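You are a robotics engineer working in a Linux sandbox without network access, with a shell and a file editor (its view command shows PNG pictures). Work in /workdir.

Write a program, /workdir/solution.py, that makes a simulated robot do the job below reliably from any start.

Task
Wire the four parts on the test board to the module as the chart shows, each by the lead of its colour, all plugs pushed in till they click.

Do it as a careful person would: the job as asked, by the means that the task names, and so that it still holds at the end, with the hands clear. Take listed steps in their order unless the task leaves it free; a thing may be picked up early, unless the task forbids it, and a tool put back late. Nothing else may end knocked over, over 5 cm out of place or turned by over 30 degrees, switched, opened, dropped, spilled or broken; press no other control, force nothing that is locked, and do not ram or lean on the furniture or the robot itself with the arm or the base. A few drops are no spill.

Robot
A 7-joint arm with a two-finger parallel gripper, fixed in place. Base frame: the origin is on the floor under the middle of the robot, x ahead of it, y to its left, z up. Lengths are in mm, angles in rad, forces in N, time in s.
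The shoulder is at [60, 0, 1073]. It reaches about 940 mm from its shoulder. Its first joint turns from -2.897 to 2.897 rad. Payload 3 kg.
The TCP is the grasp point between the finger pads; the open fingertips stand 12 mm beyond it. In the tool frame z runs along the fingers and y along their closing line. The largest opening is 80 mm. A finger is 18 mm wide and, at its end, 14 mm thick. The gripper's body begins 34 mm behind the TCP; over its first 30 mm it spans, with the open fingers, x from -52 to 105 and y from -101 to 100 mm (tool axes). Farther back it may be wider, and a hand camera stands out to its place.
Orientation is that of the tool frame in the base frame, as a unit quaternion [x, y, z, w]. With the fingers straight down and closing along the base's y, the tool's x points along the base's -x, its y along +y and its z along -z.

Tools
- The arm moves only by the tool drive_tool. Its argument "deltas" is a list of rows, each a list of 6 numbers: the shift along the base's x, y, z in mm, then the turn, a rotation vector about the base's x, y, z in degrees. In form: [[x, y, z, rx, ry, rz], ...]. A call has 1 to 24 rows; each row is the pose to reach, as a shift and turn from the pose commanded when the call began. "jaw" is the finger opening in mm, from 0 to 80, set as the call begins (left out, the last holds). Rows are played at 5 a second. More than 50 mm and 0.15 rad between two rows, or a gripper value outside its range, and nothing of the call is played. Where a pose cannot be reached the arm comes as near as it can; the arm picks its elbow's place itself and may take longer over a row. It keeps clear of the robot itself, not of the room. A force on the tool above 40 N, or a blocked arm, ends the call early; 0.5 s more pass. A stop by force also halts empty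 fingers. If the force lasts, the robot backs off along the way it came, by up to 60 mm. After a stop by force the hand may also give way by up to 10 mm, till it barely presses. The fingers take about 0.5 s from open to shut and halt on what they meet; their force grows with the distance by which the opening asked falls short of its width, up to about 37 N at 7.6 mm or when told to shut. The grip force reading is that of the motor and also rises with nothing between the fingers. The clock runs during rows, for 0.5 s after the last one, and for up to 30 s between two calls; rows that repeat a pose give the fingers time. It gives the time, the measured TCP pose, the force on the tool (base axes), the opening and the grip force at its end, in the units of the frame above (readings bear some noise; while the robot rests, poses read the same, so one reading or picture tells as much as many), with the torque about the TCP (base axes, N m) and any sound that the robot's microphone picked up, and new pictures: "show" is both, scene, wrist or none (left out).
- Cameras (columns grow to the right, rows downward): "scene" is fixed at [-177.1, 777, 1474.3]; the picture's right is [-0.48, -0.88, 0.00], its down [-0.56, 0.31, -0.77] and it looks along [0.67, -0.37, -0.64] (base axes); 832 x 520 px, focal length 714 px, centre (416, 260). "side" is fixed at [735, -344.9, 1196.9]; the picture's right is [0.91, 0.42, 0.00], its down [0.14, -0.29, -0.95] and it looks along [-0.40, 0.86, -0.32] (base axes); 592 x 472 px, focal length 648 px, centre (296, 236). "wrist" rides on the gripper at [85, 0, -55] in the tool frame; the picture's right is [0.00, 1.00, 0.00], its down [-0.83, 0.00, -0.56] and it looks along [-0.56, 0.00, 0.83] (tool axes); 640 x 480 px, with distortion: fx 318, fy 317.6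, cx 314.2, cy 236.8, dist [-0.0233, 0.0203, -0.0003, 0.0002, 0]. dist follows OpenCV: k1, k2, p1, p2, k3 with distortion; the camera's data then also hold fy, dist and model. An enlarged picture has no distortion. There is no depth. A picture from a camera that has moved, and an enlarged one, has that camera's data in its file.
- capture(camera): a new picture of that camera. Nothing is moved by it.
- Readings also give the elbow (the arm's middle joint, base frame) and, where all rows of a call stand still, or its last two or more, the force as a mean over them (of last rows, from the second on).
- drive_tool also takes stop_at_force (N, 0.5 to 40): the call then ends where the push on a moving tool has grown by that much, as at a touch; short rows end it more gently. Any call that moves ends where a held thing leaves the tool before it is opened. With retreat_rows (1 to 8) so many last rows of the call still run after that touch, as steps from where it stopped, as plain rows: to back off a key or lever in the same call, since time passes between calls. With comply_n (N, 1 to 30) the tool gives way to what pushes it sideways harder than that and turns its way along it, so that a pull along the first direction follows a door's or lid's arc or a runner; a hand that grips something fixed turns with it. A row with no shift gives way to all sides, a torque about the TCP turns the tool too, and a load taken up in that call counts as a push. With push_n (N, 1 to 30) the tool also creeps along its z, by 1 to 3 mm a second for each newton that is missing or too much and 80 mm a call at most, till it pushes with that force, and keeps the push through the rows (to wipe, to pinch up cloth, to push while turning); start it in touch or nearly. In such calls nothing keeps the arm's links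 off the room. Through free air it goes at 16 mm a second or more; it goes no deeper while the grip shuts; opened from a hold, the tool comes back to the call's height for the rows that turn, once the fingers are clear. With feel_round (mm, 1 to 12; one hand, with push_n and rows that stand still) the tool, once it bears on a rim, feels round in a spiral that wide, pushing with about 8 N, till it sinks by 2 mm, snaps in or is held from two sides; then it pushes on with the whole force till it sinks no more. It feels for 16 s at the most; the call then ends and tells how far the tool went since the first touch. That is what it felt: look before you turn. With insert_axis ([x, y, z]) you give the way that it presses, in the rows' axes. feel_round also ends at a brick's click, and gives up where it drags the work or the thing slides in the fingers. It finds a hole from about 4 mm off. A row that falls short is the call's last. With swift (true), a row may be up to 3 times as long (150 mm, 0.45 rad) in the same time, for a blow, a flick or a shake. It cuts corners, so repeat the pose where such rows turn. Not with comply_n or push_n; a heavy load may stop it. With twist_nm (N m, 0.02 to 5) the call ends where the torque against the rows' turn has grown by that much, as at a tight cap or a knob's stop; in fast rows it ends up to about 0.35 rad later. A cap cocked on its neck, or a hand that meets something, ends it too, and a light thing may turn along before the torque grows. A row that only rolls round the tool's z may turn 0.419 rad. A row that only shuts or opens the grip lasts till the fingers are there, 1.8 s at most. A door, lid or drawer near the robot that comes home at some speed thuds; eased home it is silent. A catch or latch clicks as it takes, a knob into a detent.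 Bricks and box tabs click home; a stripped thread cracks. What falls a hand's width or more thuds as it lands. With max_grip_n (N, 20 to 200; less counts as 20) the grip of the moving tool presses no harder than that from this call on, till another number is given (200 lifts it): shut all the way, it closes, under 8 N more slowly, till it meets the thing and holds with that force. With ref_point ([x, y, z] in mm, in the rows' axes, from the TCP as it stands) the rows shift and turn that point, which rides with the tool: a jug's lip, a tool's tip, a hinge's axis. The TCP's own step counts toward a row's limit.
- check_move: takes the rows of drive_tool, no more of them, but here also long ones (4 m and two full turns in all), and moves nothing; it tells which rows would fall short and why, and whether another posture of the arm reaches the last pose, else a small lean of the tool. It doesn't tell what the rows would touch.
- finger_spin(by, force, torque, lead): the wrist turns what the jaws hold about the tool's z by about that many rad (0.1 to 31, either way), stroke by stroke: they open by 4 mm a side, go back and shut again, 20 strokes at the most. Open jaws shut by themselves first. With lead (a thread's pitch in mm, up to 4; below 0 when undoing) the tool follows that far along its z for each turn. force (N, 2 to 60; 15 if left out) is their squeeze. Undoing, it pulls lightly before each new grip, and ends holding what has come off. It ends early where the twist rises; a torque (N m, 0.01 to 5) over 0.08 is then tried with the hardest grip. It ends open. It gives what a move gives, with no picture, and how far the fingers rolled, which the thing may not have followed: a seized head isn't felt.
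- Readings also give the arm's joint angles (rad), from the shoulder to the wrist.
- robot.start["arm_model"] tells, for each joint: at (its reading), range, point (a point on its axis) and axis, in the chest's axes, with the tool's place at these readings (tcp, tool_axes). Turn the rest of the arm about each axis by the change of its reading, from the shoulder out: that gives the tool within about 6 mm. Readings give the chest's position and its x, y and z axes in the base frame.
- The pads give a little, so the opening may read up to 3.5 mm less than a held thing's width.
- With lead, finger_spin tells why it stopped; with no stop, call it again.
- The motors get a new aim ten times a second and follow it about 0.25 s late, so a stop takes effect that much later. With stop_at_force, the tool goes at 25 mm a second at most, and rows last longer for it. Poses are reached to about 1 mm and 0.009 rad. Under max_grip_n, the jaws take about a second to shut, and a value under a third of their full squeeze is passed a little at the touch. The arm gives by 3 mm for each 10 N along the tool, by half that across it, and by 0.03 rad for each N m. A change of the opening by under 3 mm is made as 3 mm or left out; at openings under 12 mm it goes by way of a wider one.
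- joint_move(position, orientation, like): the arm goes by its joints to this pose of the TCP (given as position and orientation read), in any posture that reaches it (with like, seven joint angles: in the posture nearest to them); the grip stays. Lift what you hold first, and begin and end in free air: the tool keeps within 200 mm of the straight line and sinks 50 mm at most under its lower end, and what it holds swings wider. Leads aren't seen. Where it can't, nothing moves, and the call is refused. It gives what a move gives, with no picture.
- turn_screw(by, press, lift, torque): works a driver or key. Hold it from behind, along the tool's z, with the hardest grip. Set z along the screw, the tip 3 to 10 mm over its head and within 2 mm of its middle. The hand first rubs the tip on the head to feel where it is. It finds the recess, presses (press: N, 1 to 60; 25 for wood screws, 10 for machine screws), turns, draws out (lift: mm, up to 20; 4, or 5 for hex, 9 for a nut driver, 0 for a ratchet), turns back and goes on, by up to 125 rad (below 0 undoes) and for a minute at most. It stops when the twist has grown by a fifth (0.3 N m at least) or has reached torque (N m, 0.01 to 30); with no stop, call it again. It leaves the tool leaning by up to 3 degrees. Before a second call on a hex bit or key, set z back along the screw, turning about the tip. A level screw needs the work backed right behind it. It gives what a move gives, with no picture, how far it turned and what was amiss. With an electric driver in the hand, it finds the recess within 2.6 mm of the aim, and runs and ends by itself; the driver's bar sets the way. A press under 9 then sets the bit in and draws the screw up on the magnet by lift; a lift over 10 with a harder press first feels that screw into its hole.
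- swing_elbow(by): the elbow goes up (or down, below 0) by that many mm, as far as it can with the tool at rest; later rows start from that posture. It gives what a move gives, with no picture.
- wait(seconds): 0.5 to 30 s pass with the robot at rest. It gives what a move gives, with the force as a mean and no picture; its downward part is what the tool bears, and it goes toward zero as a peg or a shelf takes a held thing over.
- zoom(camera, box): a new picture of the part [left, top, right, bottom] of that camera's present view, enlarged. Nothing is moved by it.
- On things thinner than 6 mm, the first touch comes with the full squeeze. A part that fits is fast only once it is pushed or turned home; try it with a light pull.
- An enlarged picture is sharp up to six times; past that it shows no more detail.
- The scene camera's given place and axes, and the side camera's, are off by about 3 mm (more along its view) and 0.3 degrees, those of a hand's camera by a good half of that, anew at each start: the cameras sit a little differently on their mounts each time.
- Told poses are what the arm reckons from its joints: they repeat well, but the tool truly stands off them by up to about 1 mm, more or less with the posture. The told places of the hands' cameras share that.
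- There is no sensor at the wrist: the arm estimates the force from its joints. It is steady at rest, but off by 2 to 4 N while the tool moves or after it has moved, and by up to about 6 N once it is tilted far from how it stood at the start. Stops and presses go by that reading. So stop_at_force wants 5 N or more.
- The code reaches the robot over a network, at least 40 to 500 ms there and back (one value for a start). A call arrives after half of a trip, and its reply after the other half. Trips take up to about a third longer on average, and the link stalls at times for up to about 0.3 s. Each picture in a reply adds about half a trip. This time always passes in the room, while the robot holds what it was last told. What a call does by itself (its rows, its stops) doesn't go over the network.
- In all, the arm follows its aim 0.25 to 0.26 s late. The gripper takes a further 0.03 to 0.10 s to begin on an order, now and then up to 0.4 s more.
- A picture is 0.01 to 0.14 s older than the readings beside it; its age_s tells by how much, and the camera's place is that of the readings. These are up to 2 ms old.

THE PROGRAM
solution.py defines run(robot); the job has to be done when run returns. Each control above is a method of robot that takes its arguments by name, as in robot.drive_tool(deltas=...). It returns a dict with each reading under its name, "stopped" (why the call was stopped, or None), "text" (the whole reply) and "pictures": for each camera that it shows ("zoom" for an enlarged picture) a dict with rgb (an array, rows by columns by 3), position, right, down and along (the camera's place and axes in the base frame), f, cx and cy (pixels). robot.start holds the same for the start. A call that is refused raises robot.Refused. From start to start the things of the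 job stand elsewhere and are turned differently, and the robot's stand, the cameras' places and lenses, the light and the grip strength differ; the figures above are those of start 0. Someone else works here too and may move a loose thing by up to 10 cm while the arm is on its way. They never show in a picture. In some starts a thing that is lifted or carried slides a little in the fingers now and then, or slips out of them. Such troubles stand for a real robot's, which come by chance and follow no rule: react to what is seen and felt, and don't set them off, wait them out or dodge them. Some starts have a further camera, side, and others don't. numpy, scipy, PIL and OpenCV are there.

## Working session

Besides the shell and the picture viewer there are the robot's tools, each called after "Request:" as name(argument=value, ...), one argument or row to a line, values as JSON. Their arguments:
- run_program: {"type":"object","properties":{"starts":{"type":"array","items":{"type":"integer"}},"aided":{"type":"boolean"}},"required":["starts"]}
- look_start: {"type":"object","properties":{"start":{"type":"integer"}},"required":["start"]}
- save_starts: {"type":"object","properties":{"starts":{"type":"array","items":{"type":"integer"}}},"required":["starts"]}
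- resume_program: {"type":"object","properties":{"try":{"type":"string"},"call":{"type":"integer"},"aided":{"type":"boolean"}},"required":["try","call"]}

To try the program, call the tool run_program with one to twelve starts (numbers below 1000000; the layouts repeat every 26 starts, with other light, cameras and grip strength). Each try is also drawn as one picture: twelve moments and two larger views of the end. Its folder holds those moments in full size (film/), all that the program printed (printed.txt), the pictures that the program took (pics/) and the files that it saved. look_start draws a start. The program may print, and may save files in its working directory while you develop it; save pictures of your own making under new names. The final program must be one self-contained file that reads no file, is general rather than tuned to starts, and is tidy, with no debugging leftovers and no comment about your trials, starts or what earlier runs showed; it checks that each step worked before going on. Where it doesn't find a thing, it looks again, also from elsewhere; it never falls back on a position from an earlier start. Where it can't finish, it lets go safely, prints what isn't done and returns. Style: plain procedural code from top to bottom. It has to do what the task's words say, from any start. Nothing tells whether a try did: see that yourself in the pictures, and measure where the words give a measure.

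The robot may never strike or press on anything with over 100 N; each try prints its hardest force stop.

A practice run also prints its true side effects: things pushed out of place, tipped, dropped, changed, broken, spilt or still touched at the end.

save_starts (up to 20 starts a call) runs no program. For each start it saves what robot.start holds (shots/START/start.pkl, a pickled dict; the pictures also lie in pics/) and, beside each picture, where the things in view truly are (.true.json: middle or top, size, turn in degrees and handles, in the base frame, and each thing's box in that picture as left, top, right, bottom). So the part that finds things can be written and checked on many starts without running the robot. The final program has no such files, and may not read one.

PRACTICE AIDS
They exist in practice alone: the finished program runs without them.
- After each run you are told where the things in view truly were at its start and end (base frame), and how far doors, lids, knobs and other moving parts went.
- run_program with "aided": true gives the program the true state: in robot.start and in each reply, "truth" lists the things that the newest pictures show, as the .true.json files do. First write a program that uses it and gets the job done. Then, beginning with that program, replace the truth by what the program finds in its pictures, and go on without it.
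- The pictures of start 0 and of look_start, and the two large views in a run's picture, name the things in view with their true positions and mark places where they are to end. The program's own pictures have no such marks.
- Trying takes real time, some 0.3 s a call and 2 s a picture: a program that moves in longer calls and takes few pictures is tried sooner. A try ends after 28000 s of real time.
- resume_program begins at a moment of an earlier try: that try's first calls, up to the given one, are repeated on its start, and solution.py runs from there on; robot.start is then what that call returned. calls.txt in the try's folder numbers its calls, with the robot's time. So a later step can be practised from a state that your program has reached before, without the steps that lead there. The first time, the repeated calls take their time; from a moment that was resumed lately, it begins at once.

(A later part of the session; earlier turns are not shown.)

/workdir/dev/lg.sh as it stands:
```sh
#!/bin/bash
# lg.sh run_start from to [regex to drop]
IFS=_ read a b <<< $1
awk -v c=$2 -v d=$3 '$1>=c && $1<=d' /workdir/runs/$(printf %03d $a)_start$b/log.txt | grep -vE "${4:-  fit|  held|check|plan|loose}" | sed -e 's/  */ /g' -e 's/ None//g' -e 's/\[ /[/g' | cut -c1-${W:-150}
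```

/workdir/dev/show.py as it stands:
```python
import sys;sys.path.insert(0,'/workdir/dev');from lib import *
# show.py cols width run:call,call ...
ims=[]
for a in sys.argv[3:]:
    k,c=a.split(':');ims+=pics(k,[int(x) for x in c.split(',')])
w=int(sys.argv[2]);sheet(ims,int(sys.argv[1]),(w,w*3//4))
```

Request:
run_program(
  starts=[2,5,8,9,16,17,18,19,20,22],
)

```text
start 2: the program ran to its end; ended at 309 s after 209 calls; force stops 0; side effects: none; picture: runs/021_start2/film.png
truly, at the start (base frame, mm): red lead middle [387.0, 535.0, 743.0]; red plug middle [483.0, 483.0, 747.0], turned -130.0 degrees; red plug middle [450.0, 445.0, 747.0], turned -132.0 degrees; blue lead middle [481.0, 220.0, 743.0]; blue plug middle [482.0, 329.0, 747.0], turned 13.0 degrees; blue plug middle [433.0, 318.0, 747.0], turned 13.0 degrees; yellow lead middle [299.0, 606.0, 744.0]; yellow plug middle [331.0, 508.0, 747.0], turned -177.0 degrees; yellow plug middle [303.0, 494.0, 747.0], turned -167.0 degrees; green lead middle [623.0, 262.0, 743.0]; green plug middle [598.0, 368.0, 747.0], turned 27.0 degrees; green plug middle [553.0, 346.0, 747.0], turned 27.0 degrees
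truly, at the end (base frame, mm): red lead middle [415.0, 560.0, 760.0]; red plug middle [397.0, 687.0, 782.0], turned -44.0 degrees; red plug middle [563.0, 522.0, 782.0], turned -46.0 degrees; blue lead middle [481.0, 475.0, 764.0]; blue plug middle [622.0, 463.0, 782.0], turned -45.0 degrees; blue plug middle [468.0, 617.0, 782.0], turned -45.0 degrees; yellow lead middle [572.0, 421.0, 768.0]; yellow plug middle [533.0, 551.0, 782.0], turned -45.0 degrees; yellow plug middle [687.0, 397.0, 782.0], turned -45.0 degrees; green lead middle [614.0, 349.0, 761.0]; green plug middle [758.0, 327.0, 782.0], turned -45.0 degrees; green plug middle [592.0, 492.0, 782.0], turned -45.0 degrees; wiring chart middle [779.0, 651.0, 873.0], turned -43.0 degrees
Done: all plugs are in their sockets.

start 5: the program ran to its end; ended at 312 s after 193 calls; force stops 0; side effects: none; picture: runs/021_start5/film.png
truly, at the start (base frame, mm): red lead middle [355.0, 525.0, 743.0]; red plug middle [448.0, 469.0, 747.0], turned -135.0 degrees; red plug middle [413.0, 433.0, 747.0], turned -135.0 degrees; blue lead middle [458.0, 197.0, 743.0]; blue plug middle [417.0, 297.0, 747.0], turned 35.0 degrees; blue plug middle [376.0, 269.0, 747.0], turned 35.0 degrees; yellow lead middle [236.0, 464.0, 743.0]; yellow plug middle [335.0, 417.0, 747.0], turned -129.0 degrees; yellow plug middle [303.0, 378.0, 747.0], turned -129.0 degrees; green lead middle [563.0, 314.0, 743.0]; green plug middle [515.0, 412.0, 747.0], turned 40.0 degrees; green plug middle [476.0, 380.0, 747.0], turned 40.0 degrees
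truly, at the end (base frame, mm): red lead middle [356.0, 580.0, 759.0]; red plug middle [326.0, 687.0, 782.0], turned -45.0 degrees; red plug middle [492.0, 522.0, 782.0], turned -45.0 degrees; blue lead middle [412.0, 473.0, 770.0]; blue plug middle [551.0, 463.0, 782.0], turned -45.0 degrees; blue plug middle [397.0, 617.0, 782.0], turned -45.0 degrees; yellow lead middle [476.0, 411.0, 762.0]; yellow plug middle [462.0, 552.0, 782.0], turned -44.0 degrees; yellow plug middle [617.0, 397.0, 782.0], turned -45.0 degrees; green lead middle [554.0, 348.0, 768.0]; green plug middle [687.0, 327.0, 782.0], turned -46.0 degrees; green plug middle [522.0, 492.0, 782.0], turned 135.0 degrees; wiring chart middle [694.0, 714.0, 873.0], turned -48.0 degrees
Done: all plugs are in their sockets.

start 8: the program ran to its end; ended at 718 s after 398 calls; force stops 1, the hardest at 40 N; side effects: none; picture: runs/021_start8/film.png
truly, at the start (base frame, mm): red lead middle [313.0, 557.0, 744.0]; red plug middle [420.0, 536.0, 747.0], turned -116.0 degrees; red plug middle [400.0, 490.0, 747.0], turned -114.0 degrees; blue lead middle [523.0, 266.0, 743.0]; blue plug middle [460.0, 355.0, 747.0], turned 48.0 degrees; blue plug middle [427.0, 318.0, 747.0], turned 48.0 degrees; yellow lead middle [290.0, 567.0, 745.0]; yellow plug middle [345.0, 472.0, 747.0], turned -158.0 degrees; yellow plug middle [298.0, 460.0, 747.0], turned -161.0 degrees; green lead middle [613.0, 341.0, 743.0]; green plug middle [562.0, 438.0, 747.0], turned 41.0 degrees; green plug middle [524.0, 405.0, 747.0], turned 41.0 degrees
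truly, at the end (base frame, mm): red lead middle [463.0, 545.0, 763.0]; red plug middle [398.0, 687.0, 782.0], turned -43.0 degrees; red plug middle [563.0, 522.0, 782.0], turned -45.0 degrees; blue lead middle [556.0, 379.0, 754.0]; blue plug middle [619.0, 329.0, 749.0], turned 105.0 degrees; blue plug middle [466.0, 487.0, 750.0], turned -113.0 degrees; yellow lead middle [559.0, 459.0, 764.0]; yellow plug middle [687.0, 398.0, 782.0], turned -46.0 degrees; yellow plug middle [533.0, 552.0, 782.0], turned -45.0 degrees; green lead middle [612.0, 347.0, 773.0]; green plug middle [758.0, 327.0, 782.0], turned -45.0 degrees; green plug middle [593.0, 492.0, 782.0], turned -44.0 degrees; wiring chart middle [805.0, 653.0, 873.0], turned -55.0 degrees
Trying again: the plug was lost or held back on the way
Trying again: the fingers did not get down to the plug
Trying again: the fingers did not get down to the plug
Trying again: the fingers did not get down to the plug
Trying again: the plug is not seen in the fingers
Trying again: the plug was lost or held back on the way
Trying again: the hand met something on its way
Not done: these leads are not plugged in at both ends: blue

start 9: the program ran to its end; ended at 291 s after 204 calls; force stops 0; side effects: none; picture: runs/021_start9/film.png
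truly, at the start (base frame, mm): red lead middle [252.0, 575.0, 743.0]; red plug middle [355.0, 539.0, 747.0], turned -122.0 degrees; red plug middle [328.0, 497.0, 747.0], turned -122.0 degrees; blue lead middle [507.0, 301.0, 743.0]; blue plug middle [405.0, 337.0, 747.0], turned 83.0 degrees; blue plug middle [399.0, 288.0, 747.0], turned 83.0 degrees; yellow lead middle [247.0, 461.0, 743.0]; yellow plug middle [351.0, 427.0, 747.0], turned -121.0 degrees; yellow plug middle [325.0, 384.0, 747.0], turned -121.0 degrees; green lead middle [483.0, 416.0, 743.0]; green plug middle [420.0, 505.0, 747.0], turned 49.0 degrees; green plug middle [387.0, 467.0, 747.0], turned 49.0 degrees
truly, at the end (base frame, mm): red lead middle [311.0, 584.0, 767.0]; red plug middle [291.0, 723.0, 782.0], turned -45.0 degrees; red plug middle [457.0, 557.0, 782.0], turned 135.0 degrees; blue lead middle [376.0, 508.0, 770.0]; blue plug middle [516.0, 498.0, 782.0], turned -45.0 degrees; blue plug middle [362.0, 652.0, 782.0], turned -45.0 degrees; yellow lead middle [437.0, 448.0, 768.0]; yellow plug middle [427.0, 587.0, 782.0], turned -45.0 degrees; yellow plug middle [581.0, 433.0, 782.0], turned -47.0 degrees; green lead middle [540.0, 399.0, 760.0]; green plug middle [652.0, 362.0, 782.0], turned -45.0 degrees; green plug middle [487.0, 527.0, 782.0], turned 135.0 degrees; wiring chart middle [708.0, 715.0, 873.0], turned -42.0 degrees
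Done: all plugs are in their sockets.

start 16: the program ran to its end; ended at 326 s after 194 calls; force stops 0; side effects: none; picture: runs/021_start16/film.png
truly, at the start (base frame, mm): red lead middle [413.0, 561.0, 743.0]; red plug middle [486.0, 480.0, 747.0], turned -151.0 degrees; red plug middle [443.0, 456.0, 747.0], turned -151.0 degrees; blue lead middle [567.0, 260.0, 743.0]; blue plug middle [483.0, 330.0, 747.0], turned 63.0 degrees; blue plug middle [461.0, 286.0, 747.0], turned 63.0 degrees; yellow lead middle [289.0, 376.0, 743.0]; yellow plug middle [398.0, 373.0, 747.0], turned -105.0 degrees; yellow plug middle [385.0, 325.0, 747.0], turned -105.0 degrees; green lead middle [628.0, 351.0, 743.0]; green plug middle [558.0, 435.0, 747.0], turned 53.0 degrees; green plug middle [528.0, 395.0, 747.0], turned 53.0 degrees
truly, at the end (base frame, mm): red lead middle [459.0, 533.0, 769.0]; red plug middle [432.0, 652.0, 782.0], turned -44.0 degrees; red plug middle [598.0, 487.0, 782.0], turned -45.0 degrees; blue lead middle [518.0, 439.0, 765.0]; blue plug middle [657.0, 427.0, 782.0], turned -45.0 degrees; blue plug middle [503.0, 581.0, 782.0], turned -45.0 degrees; yellow lead middle [581.0, 375.0, 767.0]; yellow plug middle [568.0, 516.0, 782.0], turned -44.0 degrees; yellow plug middle [723.0, 362.0, 782.0], turned -45.0 degrees; green lead middle [676.0, 321.0, 764.0]; green plug middle [793.0, 291.0, 782.0], turned -45.0 degrees; green plug middle [628.0, 457.0, 782.0], turned 135.0 degrees; wiring chart middle [866.0, 591.0, 873.0], turned -43.0 degrees
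Done: all plugs are in their sockets.

start 17: the program ran to its end; ended at 302 s after 195 calls; force stops 0; side effects: none; picture: runs/021_start17/film.png
truly, at the start (base frame, mm): red lead middle [279.0, 513.0, 743.0]; red plug middle [362.0, 442.0, 747.0], turned -144.0 degrees; red plug middle [321.0, 413.0, 747.0], turned -144.0 degrees; blue lead middle [475.0, 237.0, 745.0]; blue plug middle [391.0, 304.0, 747.0], turned 64.0 degrees; blue plug middle [366.0, 260.0, 747.0], turned 64.0 degrees; yellow lead middle [210.0, 416.0, 743.0]; yellow plug middle [304.0, 361.0, 747.0], turned -134.0 degrees; yellow plug middle [269.0, 325.0, 747.0], turned -134.0 degrees; green lead middle [518.0, 271.0, 743.0]; green plug middle [475.0, 372.0, 747.0], turned 36.0 degrees; green plug middle [436.0, 341.0, 747.0], turned 37.0 degrees
truly, at the end (base frame, mm): red lead middle [347.0, 480.0, 768.0]; red plug middle [326.0, 616.0, 782.0], turned -43.0 degrees; red plug middle [492.0, 451.0, 782.0], turned 135.0 degrees; blue lead middle [411.0, 403.0, 768.0]; blue plug middle [551.0, 392.0, 782.0], turned -45.0 degrees; blue plug middle [397.0, 546.0, 782.0], turned -45.0 degrees; yellow lead middle [473.0, 341.0, 770.0]; yellow plug middle [462.0, 481.0, 782.0], turned -45.0 degrees; yellow plug middle [617.0, 327.0, 782.0], turned -45.0 degrees; green lead middle [555.0, 276.0, 765.0]; green plug middle [687.0, 256.0, 782.0], turned -46.0 degrees; green plug middle [522.0, 422.0, 782.0], turned 135.0 degrees; wiring chart middle [597.0, 696.0, 873.0], turned -42.0 degrees
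Done: all plugs are in their sockets.

start 18: the program ran to its end; ended at 315 s after 194 calls; force stops 0; side effects: none; picture: runs/021_start18/film.png
truly, at the start (base frame, mm): red lead middle [317.0, 524.0, 745.0]; red plug middle [418.0, 496.0, 747.0], turned -111.0 degrees; red plug middle [400.0, 449.0, 747.0], turned -111.0 degrees; blue lead middle [479.0, 238.0, 743.0]; blue plug middle [397.0, 310.0, 747.0], turned 61.0 degrees; blue plug middle [373.0, 266.0, 747.0], turned 61.0 degrees; yellow lead middle [244.0, 542.0, 743.0]; yellow plug middle [322.0, 466.0, 747.0], turned -147.0 degrees; yellow plug middle [280.0, 439.0, 747.0], turned -147.0 degrees; green lead middle [571.0, 307.0, 743.0]; green plug middle [524.0, 405.0, 747.0], turned 39.0 degrees; green plug middle [485.0, 374.0, 747.0], turned 39.0 degrees
truly, at the end (base frame, mm): red lead middle [345.0, 547.0, 761.0]; red plug middle [326.0, 687.0, 782.0], turned -44.0 degrees; red plug middle [492.0, 522.0, 782.0], turned -45.0 degrees; blue lead middle [412.0, 473.0, 770.0]; blue plug middle [551.0, 463.0, 782.0], turned -45.0 degrees; blue plug middle [397.0, 617.0, 782.0], turned -45.0 degrees; yellow lead middle [475.0, 411.0, 763.0]; yellow plug middle [462.0, 552.0, 782.0], turned -44.0 degrees; yellow plug middle [616.0, 398.0, 782.0], turned -45.0 degrees; green lead middle [552.0, 348.0, 768.0]; green plug middle [686.0, 327.0, 782.0], turned -48.0 degrees; green plug middle [522.0, 492.0, 782.0], turned 136.0 degrees; wiring chart middle [737.0, 631.0, 873.0], turned -50.0 degrees
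Done: all plugs are in their sockets.

start 19: the program ran to its end; ended at 268 s after 192 calls; force stops 0; side effects: none; picture: runs/021_start19/film.png
truly, at the start (base frame, mm): red lead middle [314.0, 671.0, 743.0]; red plug middle [392.0, 595.0, 747.0], turned -147.0 degrees; red plug middle [350.0, 568.0, 747.0], turned -147.0 degrees; blue lead middle [485.0, 368.0, 743.0]; blue plug middle [413.0, 450.0, 747.0], turned 52.0 degrees; blue plug middle [384.0, 408.0, 747.0], turned 54.0 degrees; yellow lead middle [245.0, 586.0, 743.0]; yellow plug middle [325.0, 512.0, 747.0], turned -146.0 degrees; yellow plug middle [284.0, 484.0, 747.0], turned -146.0 degrees; green lead middle [515.0, 381.0, 745.0]; green plug middle [499.0, 487.0, 747.0], turned 20.0 degrees; green plug middle [452.0, 472.0, 747.0], turned 24.0 degrees
truly, at the end (base frame, mm): red lead middle [353.0, 640.0, 768.0]; red plug middle [327.0, 758.0, 782.0], turned -45.0 degrees; red plug middle [492.0, 593.0, 782.0], turned -45.0 degrees; blue lead middle [411.0, 547.0, 762.0]; blue plug middle [551.0, 533.0, 782.0], turned -45.0 degrees; blue plug middle [397.0, 687.0, 782.0], turned -45.0 degrees; yellow lead middle [475.0, 481.0, 763.0]; yellow plug middle [462.0, 622.0, 782.0], turned -45.0 degrees; yellow plug middle [617.0, 468.0, 782.0], turned -45.0 degrees; green lead middle [545.0, 418.0, 761.0]; green plug middle [687.0, 397.0, 782.0], turned -45.0 degrees; green plug middle [522.0, 563.0, 782.0], turned -45.0 degrees; wiring chart middle [621.0, 801.0, 873.0], turned -41.0 degrees
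Done: all plugs are in their sockets.

start 20: the program ran to its end; ended at 323 s after 222 calls; force stops 0; side effects: none; picture: runs/021_start20/film.png
truly, at the start (base frame, mm): red lead middle [373.0, 521.0, 743.0]; red plug middle [455.0, 449.0, 747.0], turned -144.0 degrees; red plug middle [415.0, 420.0, 747.0], turned -144.0 degrees; blue lead middle [557.0, 169.0, 743.0]; blue plug middle [488.0, 253.0, 747.0], turned 52.0 degrees; blue plug middle [457.0, 214.0, 747.0], turned 52.0 degrees; yellow lead middle [404.0, 396.0, 743.0]; yellow plug middle [506.0, 392.0, 747.0], turned -160.0 degrees; yellow plug middle [459.0, 375.0, 747.0], turned -160.0 degrees; green lead middle [640.0, 263.0, 743.0]; green plug middle [574.0, 354.0, 747.0], turned 57.0 degrees; green plug middle [547.0, 312.0, 747.0], turned 57.0 degrees
truly, at the end (base frame, mm): red lead middle [417.0, 475.0, 763.0]; red plug middle [397.0, 617.0, 782.0], turned -44.0 degrees; red plug middle [563.0, 451.0, 782.0], turned -45.0 degrees; blue lead middle [483.0, 402.0, 768.0]; blue plug middle [622.0, 392.0, 782.0], turned -45.0 degrees; blue plug middle [468.0, 546.0, 782.0], turned -45.0 degrees; yellow lead middle [566.0, 333.0, 763.0]; yellow plug middle [533.0, 481.0, 782.0], turned -45.0 degrees; yellow plug middle [687.0, 327.0, 782.0], turned -45.0 degrees; green lead middle [628.0, 278.0, 767.0]; green plug middle [758.0, 256.0, 782.0], turned -45.0 degrees; green plug middle [592.0, 422.0, 782.0], turned 135.0 degrees; wiring chart middle [789.0, 607.0, 873.0], turned -40.0 degrees
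Done: all plugs are in their sockets.

start 22: the program ran to its end; ended at 755 s after 442 calls; force stops 0; side effects: none; picture: runs/021_start22/film.png
truly, at the start (base frame, mm): red lead middle [374.0, 609.0, 743.0]; red plug middle [463.0, 546.0, 747.0], turned -139.0 degrees; red plug middle [426.0, 512.0, 747.0], turned -139.0 degrees; blue lead middle [537.0, 263.0, 743.0]; blue plug middle [465.0, 344.0, 747.0], turned 54.0 degrees; blue plug middle [436.0, 304.0, 747.0], turned 54.0 degrees; yellow lead middle [341.0, 467.0, 743.0]; yellow plug middle [415.0, 387.0, 747.0], turned -150.0 degrees; yellow plug middle [372.0, 363.0, 747.0], turned -150.0 degrees; green lead middle [613.0, 351.0, 743.0]; green plug middle [533.0, 429.0, 747.0], turned 67.0 degrees; green plug middle [513.0, 382.0, 747.0], turned 67.0 degrees
truly, at the end (base frame, mm): red lead middle [378.0, 449.0, 750.0]; red plug middle [385.0, 417.0, 747.0], turned -178.0 degrees; red plug middle [338.0, 615.0, 747.0], turned 20.0 degrees; blue lead middle [497.0, 367.0, 753.0]; blue plug middle [587.0, 498.0, 782.0], turned -45.0 degrees; blue plug middle [368.0, 378.0, 747.0], turned 25.0 degrees; yellow lead middle [511.0, 445.0, 765.0]; yellow plug middle [498.0, 587.0, 782.0], turned -43.0 degrees; yellow plug middle [651.0, 433.0, 782.0], turned -46.0 degrees; green lead middle [590.0, 392.0, 767.0]; green plug middle [722.0, 362.0, 782.0], turned -46.0 degrees; green plug middle [557.0, 527.0, 782.0], turned -45.0 degrees; wiring chart middle [758.0, 687.0, 873.0], turned -38.0 degrees
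Trying again: the fingers did not close on the plug's sides
Trying again: the fingers did not close on the plug's sides
Trying again: the plug was lost or held back on the way
Trying again: the fingers did not close on the plug's sides
Trying again: the fingers did not close on the plug's sides
Trying again: the fingers did not get down to the plug
Not done: these leads are not plugged in at both ends: blue
```

```bash
cd /workdir && python3 dev/summ.py 21
```

```text
2: | 20 g | 40 g | 60 r | 81 r | 101 y NUDGE P | 113 y P | 136 y | 157 b P | 178 b
5: | 20 g | 40 g P | 61 r | 81 r | 101 y | 121 y P | 142 b | 162 b
8: | 20 g T[25:the plug was lost or held back on the] | 32 g NUDGE | 44 r | 65 r | 85 g NUDGE | 96 g NUDGE | 108 y | 130 y P | 152 b | 172 b | 192 g T[196:the fingers did not get down to the p] | 203 g NUDGE | 216 g T[220:the fingers did not get down to the p] | 227 g NUDGE | 238 g NUDGE | 250 g T[254:the fingers did not get down to the p] | 261 g(-144,-31,6,97,-11,-1) NUDGE | 274 g | 294 g T[301:the plug is not seen in the fingers] LAY | 312 g S-63(2.7,0.1,0.04) S-63(0.8,0.2,0.05) S-63(0.6,0.0,0.03) S63(-1.3,0.0,0.12) S63(0.0,-0.5,0.13) S63(-1.6,-0.4,0.14) S155(0.0,0.0,0.00) S155(0.0,0.0,0.00) S155(0.0,0.0,0.00) | 360 y(-13,60,42,9,0,0) T[366:the plug was lost or held back on the] LAY ELBOW374 T[375:the hand met something on its way] | 382 y(-16,59,44,10,4,0)
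9: | 20 g a | 49 g(-141,0,8,86,2,89) ROLL | 70 r | 90 r(-151,71,7,-94,0,-90) ROLL | 112 y | 132 y | 152 b P | 173 b
16: | 20 g | 40 g | 60 r P | 81 r P | 102 b | 122 b P | 143 y | 163 y
17: | 20 g | 40 g(-134,-17,8,99,0,-89) ROLL P | 62 r | 82 r | 102 b P | 123 b P | 144 y | 164 y
18: | 20 g | 40 g P | 61 r | 81 r | 101 y | 121 y P | 142 b P | 163 b S-255(-0.0,-3.3,0.84)
19: | 20 r | 40 r | 60 g | 80 g | 100 b P | 121 b | 141 y | 161 y
20: | 44 g | 64 g P | 85 r | 105 r | 127 y | 150 y | 170 b P | 191 b
22: | 20 r a LAY | 39 g a | 69 g | 89 r | 109 r(-268,206,9,-94,8,-89) ROLL T[116:the fingers did not close on the plug] P | 124 r(-261,205,9,-90,7,89) ROLL T[131:the fingers did not close on the plug] P | 139 r(-254,206,7,-85,4,-89) ROLL T[145:the plug was lost or held back on the] LAY | 156 r(-100,96,10,-35,13,89) ROLL T[163:the fingers did not close on the plug] | 170 b | 190 b P | 211 y | 231 y | 251 r(-103,98,11,-34,13,88) LAY | 267 r(-202,98,10,-73,0,-61) ROLL T[274:the fingers did not close on the plug] | 281 r(-194,99,9,-75,0,-68) ROLL a LAY | 300 r S-63(2.8,0.0,0.04) S-63(1.1,0.1,0.05) S-63(1.1,0.0,0.03) S155(0.0,0.0,0.00) S155(0.0,0.0,0.00) S155(2.6,-0.0,0.05) | 344 b(-56,34,24,196,-48,-40) LAY | 360 b(-68,-63,11,-26,15,10) | 380 b(-225,128,9,3,10,2) NUDGE | 393 b(-246,132,11,49,11,11) a LAY | 411 b NUDGE | 423 b NUDGE | 436 b T[440:the fingers did not get down to the p]
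```

```bash
cd /workdir && python3 dev/show.py 4 480 21_8:16,28,40,81,148,168,188,290,308,330,356,378; dev/lg.sh 21_8 20 45 "fit|check|plan|held|loose" | cut -c1-200
```

```text
 20 34.4 plug green [-73.4 -38.3 7.7 86. 2.5 -1.4] for -255.00
 21 34.4 grip [-77.3 -42.7 20.9 86.3 -7.5 -15.4] 24.10 [3. 0. -14.1 0. 10. 0. ] 1
 22 37.4 play 4 {'jaw': 24.1} -> [-84.6 -46.1 47.9 86.3 -7.3 -15.5] F [1.3 1.4 1.1] gap 24.00 
 23 40.1 play 9 {'stop_at_force': 9} -> [-77.7 -42.4 20.6 86.3 -7.3 -15.4] F [0.4 -3. 1.5] gap 24.00 
 24 41.7 play 3 {'jaw': 0.0} -> [-77.7 -42.4 21.6 86.3 -7.3 -15.4] F [0.2 -1.9 3.6] gap 15.20 
 26 44.7 play 3 {} -> [-85.6 -45.1 105.4 86.2 -2.2 -4.3] F [1.8 0.8 0.1] gap 0.00 
 27 48.1 play 13 {'jaw': 80.0} -> [-120.1 0.2 300.1 0. 19.9 0.3] F [1.2 2.3 1. ] gap 79.60 
 29 52.9 play 14 {'jaw': 60.0} -> [-29. 15.3 106.8 90. -0. -0.1] F [1.4 0.8 1.2] gap 59.60 
 31 55.2 play 5 {'jaw': 60.0} -> [-84.5 -43. 67.5 89.9 -0. -0.1] F [1. 1.4 1.1] gap 59.60 
 32 55.2 plug green [-85.6 -39. 7.1 91.3 0.2 -0.8] for -255.00
 35 55.2 EV nudge 2044 [-64. -22.5 13.7 1.3 0. 0. ] [-102. -23.3 13.7 1.3 0. 0. ]
 36 64.0 play 16 {'jaw': 0.0} -> [-63.7 -22.2 53.7 1.3 0.1 0. ] F [1.9 0.9 0.3] gap 0.00 
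 37 69.0 play 21 {'stop_at_force': 9} -> [-101.6 -23.1 13.8 1.4 0.1 0. ] F [2.1 0.5 1.8] gap 0.00 
 38 70.4 play 3 {} -> [-102. -22.4 54.4 1.4 0.1 0. ] F [1.9 1.8 -0.6] gap 0.00 
 39 72.9 play 8 {'jaw': 80.0} -> [-120.1 -0.1 300.1 0.1 19.8 0. ] F [0.1 2.1 1.3] gap 79.60 
 41 77.2 play 11 {'jaw': 60.0} -> [-32.4 102. 106.5 -67.3 -0.1 -0.1] F [1. 1.3 2.3] gap 59.60 
 43 79.3 play 4 {'jaw': 60.0} -> [-105.3 135.2 67.1 -67.3 -0.1 0. ] F [-0.1 0.8 0.8] gap 59.60 
 44 79.3 plug red [-103. 132.2 6.9 -71. 0.4 0.7] for 255.00
```

View /workdir/view/m.png

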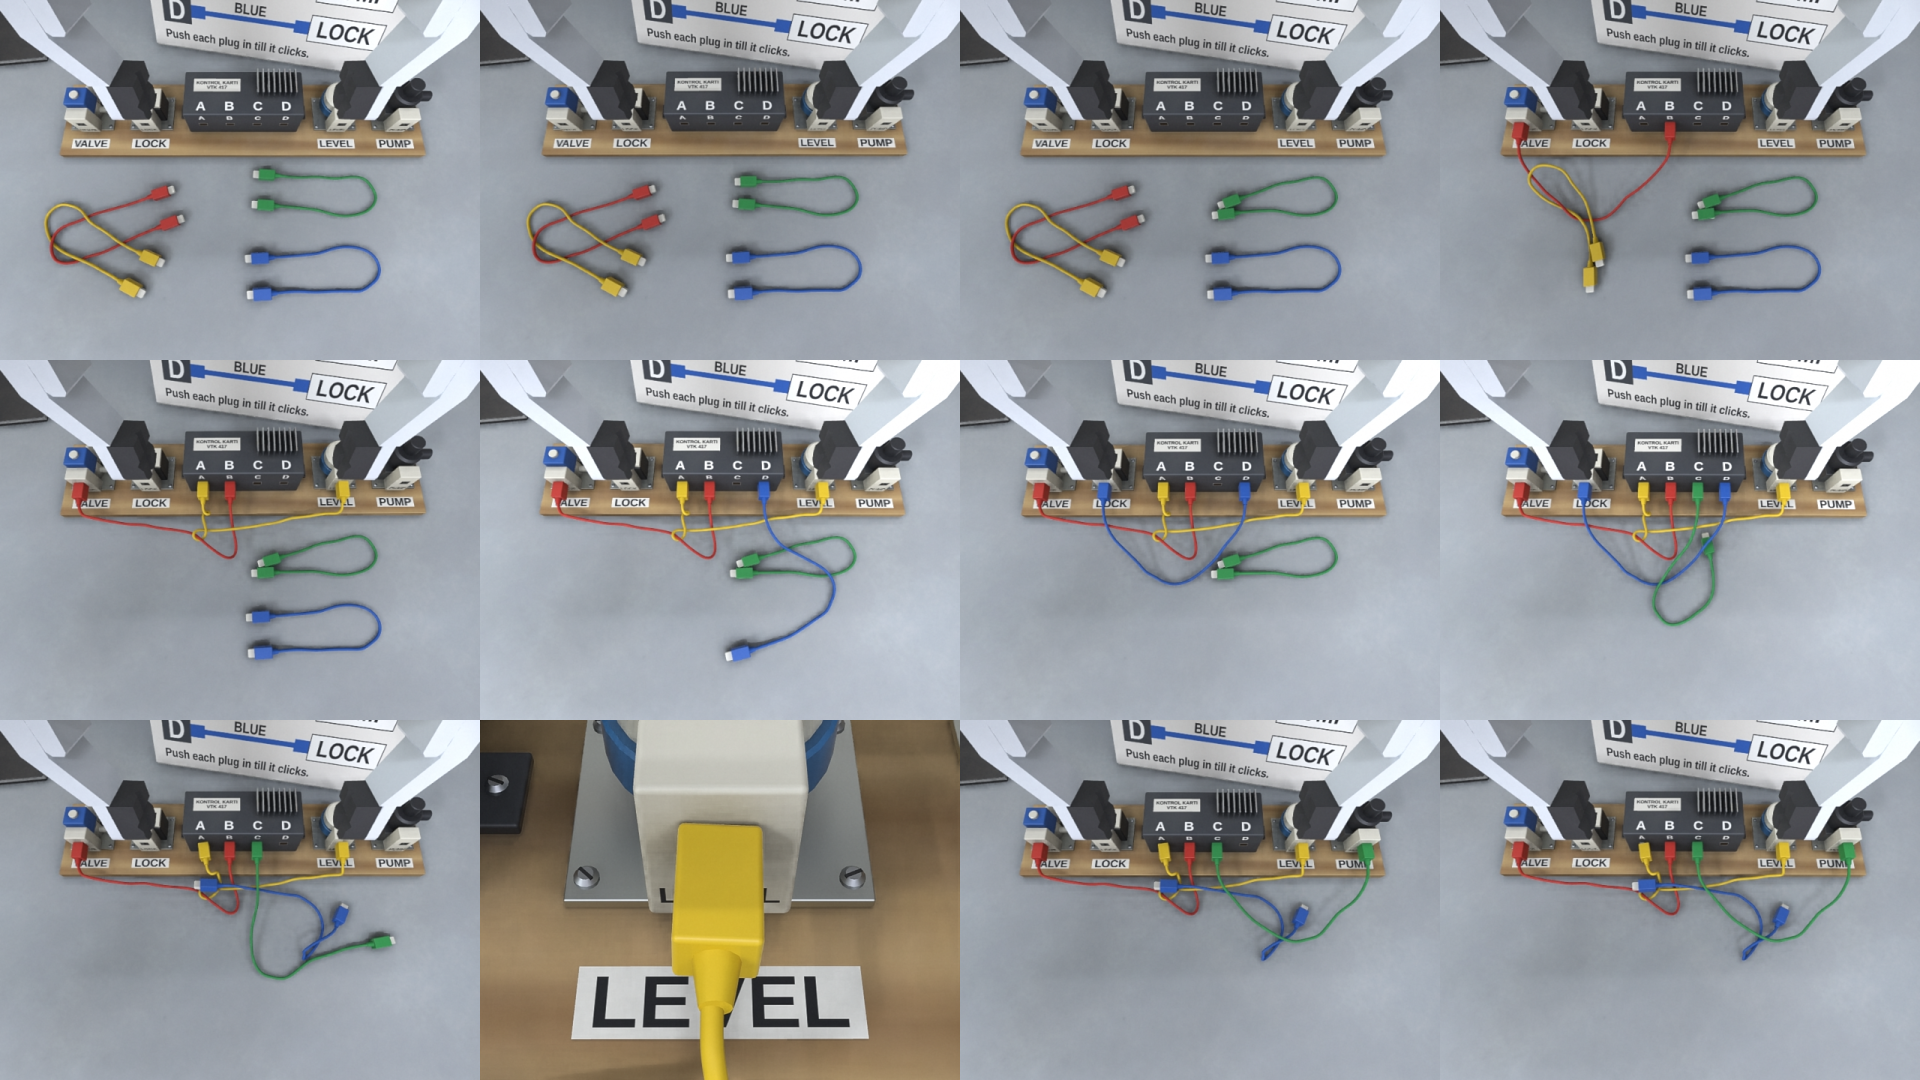

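```bash
cd /workdir && python3 dev/show.py 4 480 21_22:16,27,85,105,109,152,247,263,296,340,376,432; dev/lg.sh 21_22 20 36 "fit|check|plan|held|loose" | cut -c1-200;  dev/lg.sh 21_22 109 165 "fit|check|plan|held|loose|: 60.0|: 80.0" | cut -c1-170
```

```text
 20 29.8 plug red [-65.6 59.6 7.2 -93.9 0.5 0.6] for 255.00
 21 29.8 grip [-69.1 62.7 21.1 -93.9 0.5 14.6] 24.10 [3. 0. -14.4 0. 0. 0. ] 1
 22 32.5 play 4 {'jaw': 24.1} -> [-75.9 62.7 48.4 -93.8 0.4 14.6] F [-2. 2.4 1.7] gap 23.90 
 23 35.1 play 9 {'stop_at_force': 9} -> [-68.9 62.9 20.9 -93.7 0.4 14.5] F [-0.7 1.3 1.5] gap 23.90 
 24 36.6 play 3 {'jaw': 0.0} -> [-68.9 62.9 21.3 -93.7 0.4 14.5] F [-1.1 1.3 2.7] gap 16.10 
 25 38.3 play 5 {} -> [-76.8 62.6 75.4 -94. 0. 0. ] F [-1.6 -0.4 -0.5] gap 16.00 
 26 42.0 play 15 {} -> [-42.7 254.5 55.7 0.1 0.3 -0.1] F [-1.1 1.1 1. ] gap 16.00 
 27 42.0 aim [3.7 -1. -14. -0.1 -1.5 -16.8] socket [0. -0.2 0.3]
 27 42.0 lay down at [-257.1 189.6 25. 192.6 0. 0. ]
 28 47.5 play 21 {} -> [-207.7 204.9 75.4 147.8 0.1 0.1] F [-0.8 0.6 -0.2] gap 15.50 
 29 50.0 play 9 {} -> [-256.7 189.7 35.4 192.6 -0.2 0.1] F [-1.6 1.3 0. ] gap 15.50 
 30 51.7 play 5 {'stop_at_force': 7} -> [-257.2 189.8 24.8 192.6 -0.3 0.1] F [-3. 1. 0.7] gap 15.50 
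 31 53.2 play 3 {'jaw': 25.0} -> [-257.1 189.8 24.8 192.6 0.1 0.1] F [-2.3 1.3 0.5] gap 25.50 
 32 54.6 play 3 {} -> [-257.3 189.6 64.3 192.6 0.1 0.1] F [-1.8 0.8 0.1] gap 25.50 
 33 59.5 play 21 {'jaw': 80.0} -> [-156.5 51.4 247.7 52. 14.6 -0. ] F [-3.3 -0.1 0.8] gap 79.90 
 34 61.8 play 8 {'jaw': 80.0} -> [-119.9 0.2 300.4 0.2 20. -0. ] F [-4.2 0.5 -0.4] gap 79.90 
 36 66.9 play 17 {'jaw': 60.0} -> [-172.2 -45.2 106.7 112.7 -0.1 0. ] F [-0.8 1.7 -0.7] gap 60.10 
109 179.4 plug red [-268.2 206.1 9.6 -94.7 8. -89.2] for 21.00
110 179.4 grip [-264.1 208.8 19.1 -94.7 0. 19. ] 20.00 [3. 0. -10. 0. 0. 0.] 13
111 182.0 play 4 {'jaw': 20.0} -> [-288. 210.3 53.8 -95. 0.1 18.9] F [1. 3. 1.] gap 19.70 
112 184.3 play 8 {'stop_at_force': 9} -> [-279.7 209.5 27.5 -94.9 0. 18.9] F [-0.2 1.8 1.1] gap 19.70 
113 187.9 play 14 {'stop_at_force': 18} -> [-264.3 208.4 19. -94.4 0.1 18.9] F [-1.2 3.3 2.2] gap 19.70 
114 189.4 play 3 {'jaw': 0.0} -> [-264.3 208.4 18.9 -94.4 0.1 18.9] F [-1.2 2.9 1.3] gap 13.30 
115 191.1 play 3 {'jaw': 25.0} -> [-263.8 208.3 19.8 -94.4 0.1 18.9] F [1.1 2.3 3.2] gap 24.60 
116 192.6 play 4 {} -> [-277. 209.1 56.8 -94.4 0.1 18.9] F [-1.1 2.1 0.3] gap 25.30 
116 192.6 TROUBLE the fingers did not close on the plug's sides
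117 194.2 play 4 {} -> [-277.1 208.8 105. -94.4 0.1 18.9] F [-0.8 1.8 -0.1] gap 25.30 
119 199.8 POSTURE [1.3 0.5 -0.6 1.4 0.3 1.6 -0.1] -> [0.848, 0.469, -0.005, 1.447, 0.028, 1.574, 0.054] [-120.3 -0.7 299.5 -0. 20.1 0.2]
124 206.1 plug red [-261.3 205.9 9.3 -90.5 7. 89.9] for 21.00
125 206.1 grip [-257.5 208.8 19.1 -90.5 0. 19. ] 20.00 [3. 0. -10. 0. 0. 0.] 13
126 208.7 play 4 {'jaw': 20.0} -> [-281.9 209.4 54.3 -90.8 -0.1 19. ] F [-0.8 1.8 0.6] gap 19.90 
127 211.2 play 9 {'stop_at_force': 9} -> [-272.6 208.7 27.2 -90.7 -0.1 19. ] F [-0.5 2.1 0.9] gap 19.90 
128 214.7 play 14 {'stop_at_force': 18} -> [-257.6 208.5 19.1 -90.7 -0.1 18.9] F [-0.5 2.2 1.6] gap 19.90 
129 216.3 play 3 {'jaw': 0.0} -> [-257.7 208.5 19.9 -90.7 -0.1 19. ] F [-0.6 2.1 4.1] gap 13.30 
130 217.8 play 3 {'jaw': 25.0} -> [-257.6 208.3 19.8 -90.7 -0.1 18.9] F [0. 1.7 4.5] gap 25.10 
131 219.4 play 4 {} -> [-270.6 208.3 57.3 -90.7 -0.1 18.9] F [0.5 1.9 1.4] gap 25.30 
131 219.4 TROUBLE the fingers did not close on the plug's sides
132 220.9 play 4 {} -> [-270.8 208.1 104.8 -90.5 -0.1 18.9] F [-1.3 3.1 1.3] gap 25.30 
134 226.2 POSTURE [1.2 0.5 -0.5 1.4 0.2 1.6 -0.1] -> [0.855, 0.473, -0.012, 1.442, 0.03, 1.583, 0.051] [-120.6 -0.4 299.9 0. 20.5 0.3]
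139 232.3 plug red [-254.7 206.2 7.6 -85. 4.9 -89.2] for 21.00
140 232.3 grip [-251.1 209.5 19.1 -85. 0. 19. ] 20.00 [3. 0. -10. 0. 0. 0.] 13
141 234.9 play 4 {'jaw': 20.0} -> [-275.4 207.6 54. -85.1 -0.1 19. ] F [-0.1 2.2 1.9] gap 19.70 
142 237.4 play 9 {'stop_at_force': 9} -> [-266.5 208.3 27.7 -85.1 -0.1 19. ] F [0.9 1.6 0.7] gap 19.70 
143 241.5 play 14 {'stop_at_force': 18} -> [-251.1 208.9 19. -85.1 0. 18.9] F [0.3 1.7 0.5] gap 20.00 
144 242.8 play 3 {'jaw': 0.0} -> [-250.9 209.4 20.6 -85.2 -0. 19. ] F [0.4 1.3 3.7] gap 14.40 
145 244.7 play 6 {} -> [-261.1 208.8 74.6 -85.1 0.3 0. ] F [-1.1 1.3 0.5] gap 13.40 
145 244.7 lay down at [-100.7 103.2 21. -60. 0. 0. ]
146 247.9 play 12 {} -> [-100.4 102.6 31. -60. 0.1 -0.1] F [-1.6 0.5 1.4] gap 13.40 
147 249.6 play 5 {'stop_at_force': 7} -> [-100.7 103.1 21.3 -60. 0.1 -0.2] F [-1.6 -0.4 0.4] gap 13.40 
148 251.1 play 3 {'jaw': 25.0} -> [-100.8 102.9 20.2 -60. 0.1 -0.2] F [-1.9 -0.2 0.4] gap 25.30 
149 252.5 play 3 {} -> [-100.1 102.8 59.7 -60. 0.1 -0.1] F [-0.8 -0.1 -0.8] gap 25.30 
150 254.0 play 4 {} -> [-100. 102.7 105.3 -60. 0.1 -0.1] F [-1.4 1.1 0.7] gap 25.30 
156 261.4 plug red [-100.3 96.8 10.6 -35.7 13.4 89.9] for 21.00
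157 261.4 grip [-100.5 101.7 19.1 -35.7 0. 19. ] 20.00 [3. 0. -10. 0. 0. 0.] 13
158 264.1 play 4 {'jaw': 20.0} -> [-114.3 81.8 54. -35.9 -0. 19.1] F [-1. 2.5 2. ] gap 20.00 
159 266.7 play 9 {'stop_at_force': 9} -> [-109.5 89.7 26.5 -35.9 -0. 18.9] F [-2.9 2.5 2. ] gap 20.00 
160 270.2 play 14 {'stop_at_force': 18} -> [-100.5 101.8 19.8 -35.9 -0. 18.9] F [-1.7 2.3 3. ] gap 20.30 
161 271.8 play 3 {'jaw': 0.0} -> [-100.6 101.9 18.8 -35.9 -0. 18.9] F [-1.6 1.3 1.7] gap 18.80 
162 273.1 play 3 {'jaw': 27.8} -> [-100.4 102.3 20.3 -35.9 -0. 18.9] F [-1.2 1.6 4.4] gap 27.30 
163 274.6 play 4 {} -> [-108. 91.2 57.7 -35.9 -0. 18.9] F [-1.3 -0.7 0.3] gap 27.90 
163 274.6 TROUBLE the fingers did not close on the plug's sides
164 276.1 play 4 {} -> [-108.2 90.9 104.9 -35.9 -0. 18.9] F [-1.4 2.1 1.5] gap 27.90 
```

View /workdir/view/m.png

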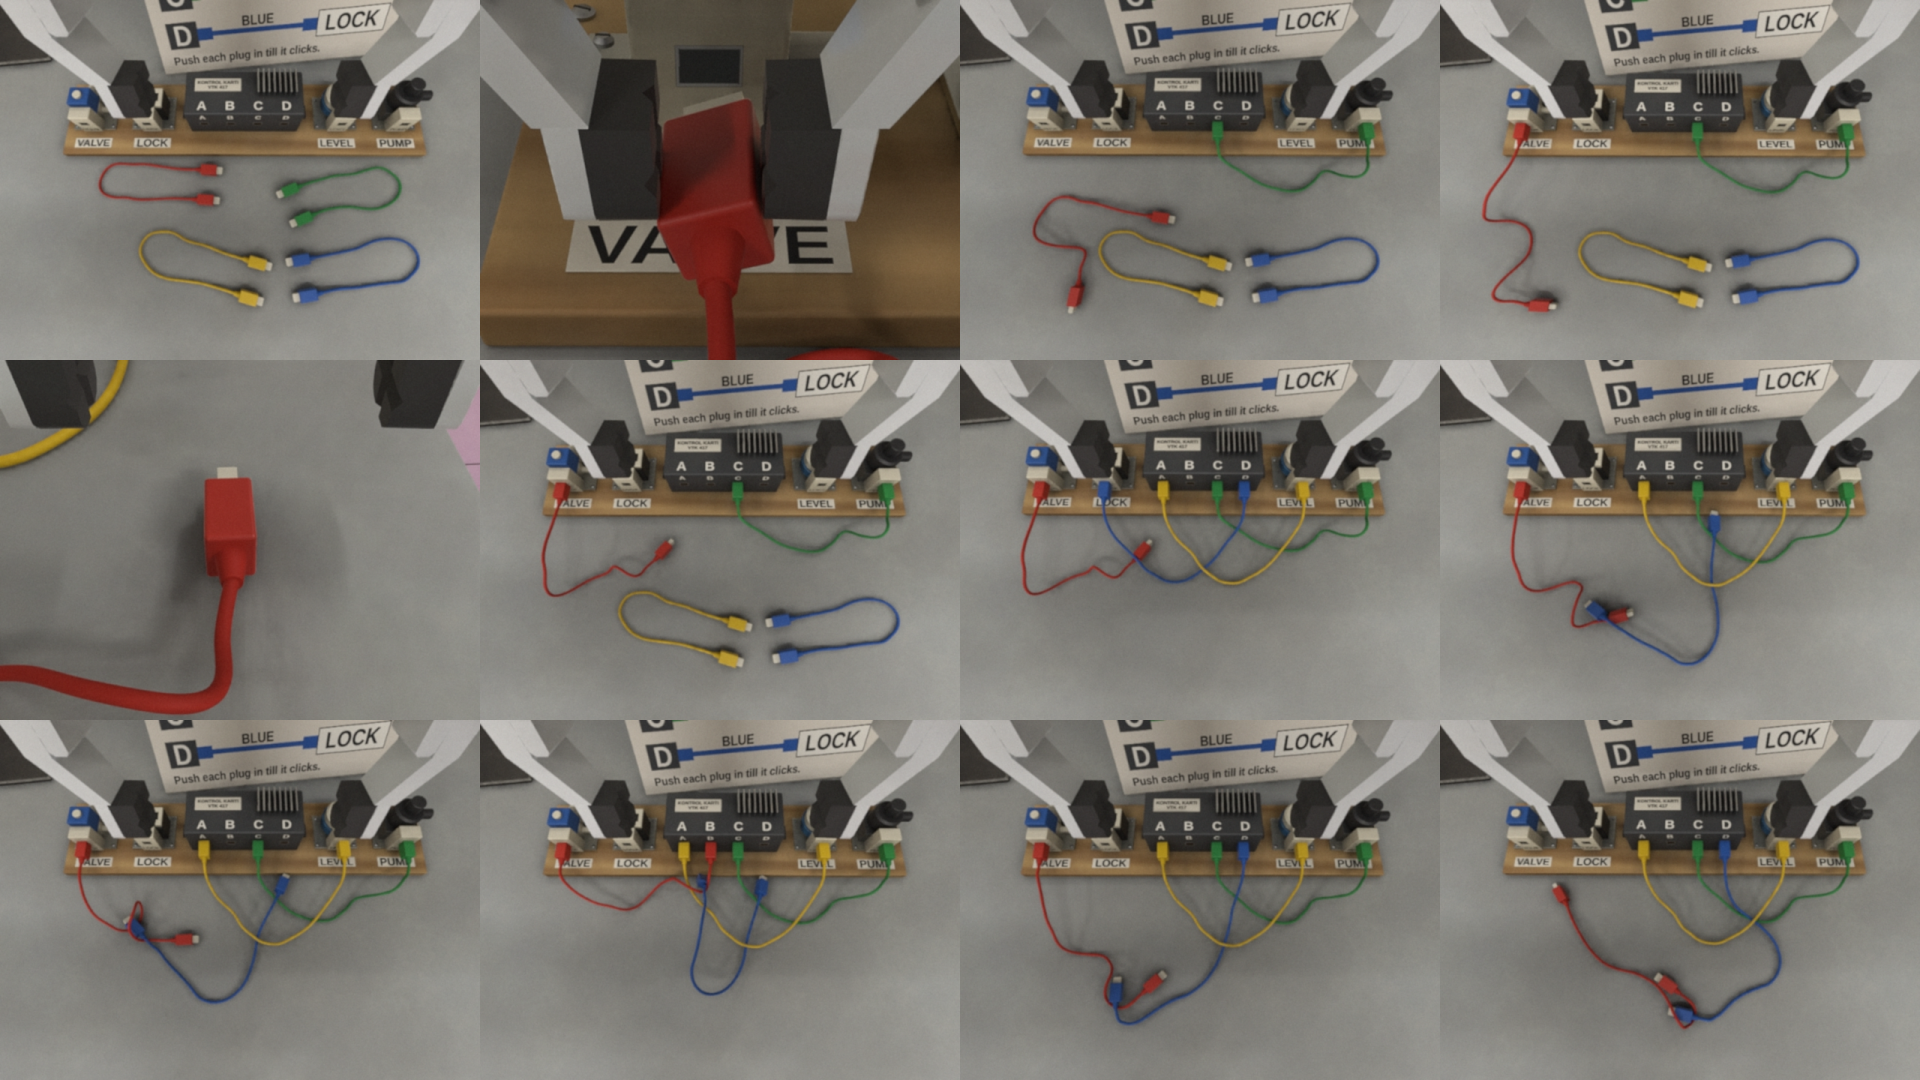

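```bash
cd /workdir && python3 dev/show.py 4 480 21_8:30,32,85,96,192,203,261,274; grep -E "^ *(3[2-5]|8[5-9]|9[6-9]|19[2-6]|20[3-9]) " runs/021_start8/log.txt | grep -vE "fit|check|loose|: 80|: 60" | cut -c1-190
```

```text
 32  55.2 plug green [-85.6 -39.    7.1  91.3   0.2  -0.8] for -255.00
 33  55.2     plan 47.51 [-89.2 -44.4  20.8  91.4  -9.8 -14.8] [  3.    0.  -14.9   0.   10.    0. ] 1 621
 34  55.2     plan 46.61 [-88.2 -42.   19.7  91.3   0.2 -11.8] [  3.    0.  -12.8   0.    0.    0. ] 1 467
 35  55.2 EV nudge 2044 [-64.  -22.5  13.7   1.3   0.    0. ] [-102.   -23.3   13.7    1.3    0.     0. ]
 85 147.6 plug green [-117.4  -43.6    6.9  109.4    0.8    0.1] for -21.00
 86 147.6     plan 40.33 [-116.   -47.6   14.8  109.4   -9.2    0.1] [ 3.   0.  -8.5  0.  10.   0. ] 1 872
 86 147.6     plan 39.50 [-115.   -50.4   14.8  109.4   -9.2    0.1] [ 5.9  0.  -9.   0.  10.   0. ] 1 620
 86 147.6     plan 38.06 [-114.   -53.3   14.9  109.4   -9.2    0.1] [ 8.9  0.  -9.6  0.  10.   0. ] 1 398
 86 147.6     plan 36.27 [-113.   -56.1   14.9  109.4   -9.2    0.1] [ 11.8   0.  -10.1   0.   10.    0. ] 1 240
 87 147.6 EV nudge 1410 [-123.   -73.3   13.7   79.4    0.     0. ] [-116.   -36.    13.7   79.4    0.     0. ]
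 88 159.2    play 7 {'jaw': 0.0} -> [-122.9  -72.8   53.3   79.7    0.3    0.3] F [0.6 0.1 1.2] gap 0.00 None None 
 89 162.3    play 21 {'stop_at_force': 9} -> [-122.5  -73.5   17.9   79.7    0.3    0.3] F [2.3 0.8 3.7] gap 0.00 stopped in row 12: the force on the tool changed by as much as was ask None 
 96 174.7 plug green [-136.8  -35.8    7.    95.6   -0.4   -0.9] for -21.00
 97 174.7     plan 43.49 [-136.5  -40.2   14.8   95.7  -10.4   -0.9] [ 3.   0.  -8.5  0.  10.   0. ] 1 1479
 97 174.7     plan 43.35 [-136.7  -37.3   14.8   95.7  -10.4   -0.9] [ 0.  0. -8.  0. 10.  0.] 1 1182
 98 174.7 EV nudge 29 [-142.9  -65.5   13.7   95.6    0.     0. ] [-146.6  -27.7   13.7   95.6    0.     0. ]
 99 182.1    play 5 {'jaw': 0.0} -> [-142.9  -64.7   53.3   95.7    0.     0. ] F [2.2 0.6 2.2] gap 0.00 None None 
192 351.8 plug green [-117.   -43.4    6.8  107.5    0.8   -0.1] for -255.00
193 351.8     plan 44.71 [-116.9  -48.4   17.8  107.5   -9.2   -7.1] [  3.    0.  -11.7   0.   10.    0. ] 1 840
193 351.8     plan 43.71 [-116.   -51.2   17.9  107.5   -9.2   -7.1] [  5.9   0.  -12.2   0.   10.    0. ] 1 581
193 351.8     plan 41.60 [-115.1  -54.1   17.9  107.5   -9.2   -7.1] [  8.9   0.  -12.8   0.   10.    0. ] 1 333
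193 351.8     plan 39.61 [-114.2  -56.9   17.9  107.5   -9.2   -7.1] [ 11.8   0.  -13.3   0.   10.    0. ] 1 194
193 351.8 grip [-114.2  -56.9   17.9  107.5   -9.2   -7.1] 23.05 [ 11.8   0.  -13.3   0.   10.    0. ] 1
194 357.7    play 3 {'jaw': 23.05} -> [-116.4  -62.2   45.9  107.4   -9.2   -7. ] F [0.7 2.7 2.3] gap 22.80 None None 
195 360.3    play 9 {'stop_at_force': 9} -> [-113.5  -59.6   21.5  107.3   -9.1   -6.9] F [ 0.4 -1.7  9. ] gap 23.20 None None 
196 361.6    play 2 {} -> [-117.1  -63.7   57.2  107.4   -9.2   -7. ] F [ 2.3 -0.9  1.2] gap 22.80 None None 
196 361.6 TROUBLE the fingers did not get down to the plug
203 374.2 plug green [-116.8  -44.     7.2  107.5   -0.1   -1.1] for -255.00
204 374.2     plan 46.17 [-116.8  -49.2   18.1  107.7  -10.1   -8.1] [  3.    0.  -11.7   0.   10.    0. ] 1 1072
204 374.2     plan 45.32 [-115.9  -52.    18.1  107.7  -10.1   -8.1] [  5.9   0.  -12.2   0.   10.    0. ] 1 761
205 374.2     plan 44.73 [-113.4  -55.5   16.8  107.5   -0.1   -1.1] [12.   0.  -9.6  0.   0.   0. ] 1 461
206 374.2 EV nudge 3905 [-100.6  -71.1   13.7  137.5    0.     0. ] [-128.6  -45.4   13.7  137.5    0.     0. ]
207 382.1    play 9 {'jaw': 0.0} -> [-100.7  -70.9   53.6  137.7    0.     0. ] F [1.8 1.8 2.1] gap 0.00 None None 
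208 385.8    play 21 {'stop_at_force': 9} -> [-104.2  -66.6   16.   137.6    0.3   -0.2] F [0.4 1.3 6.2] gap 0.00 stopped in row 14: the force on the tool changed by as much as was ask None 
209 387.2    play 3 {} -> [-104.3  -67.    53.6  137.6   -0.2   -0. ] F [1.6 1.9 0.8] gap 0.00 None None 
```

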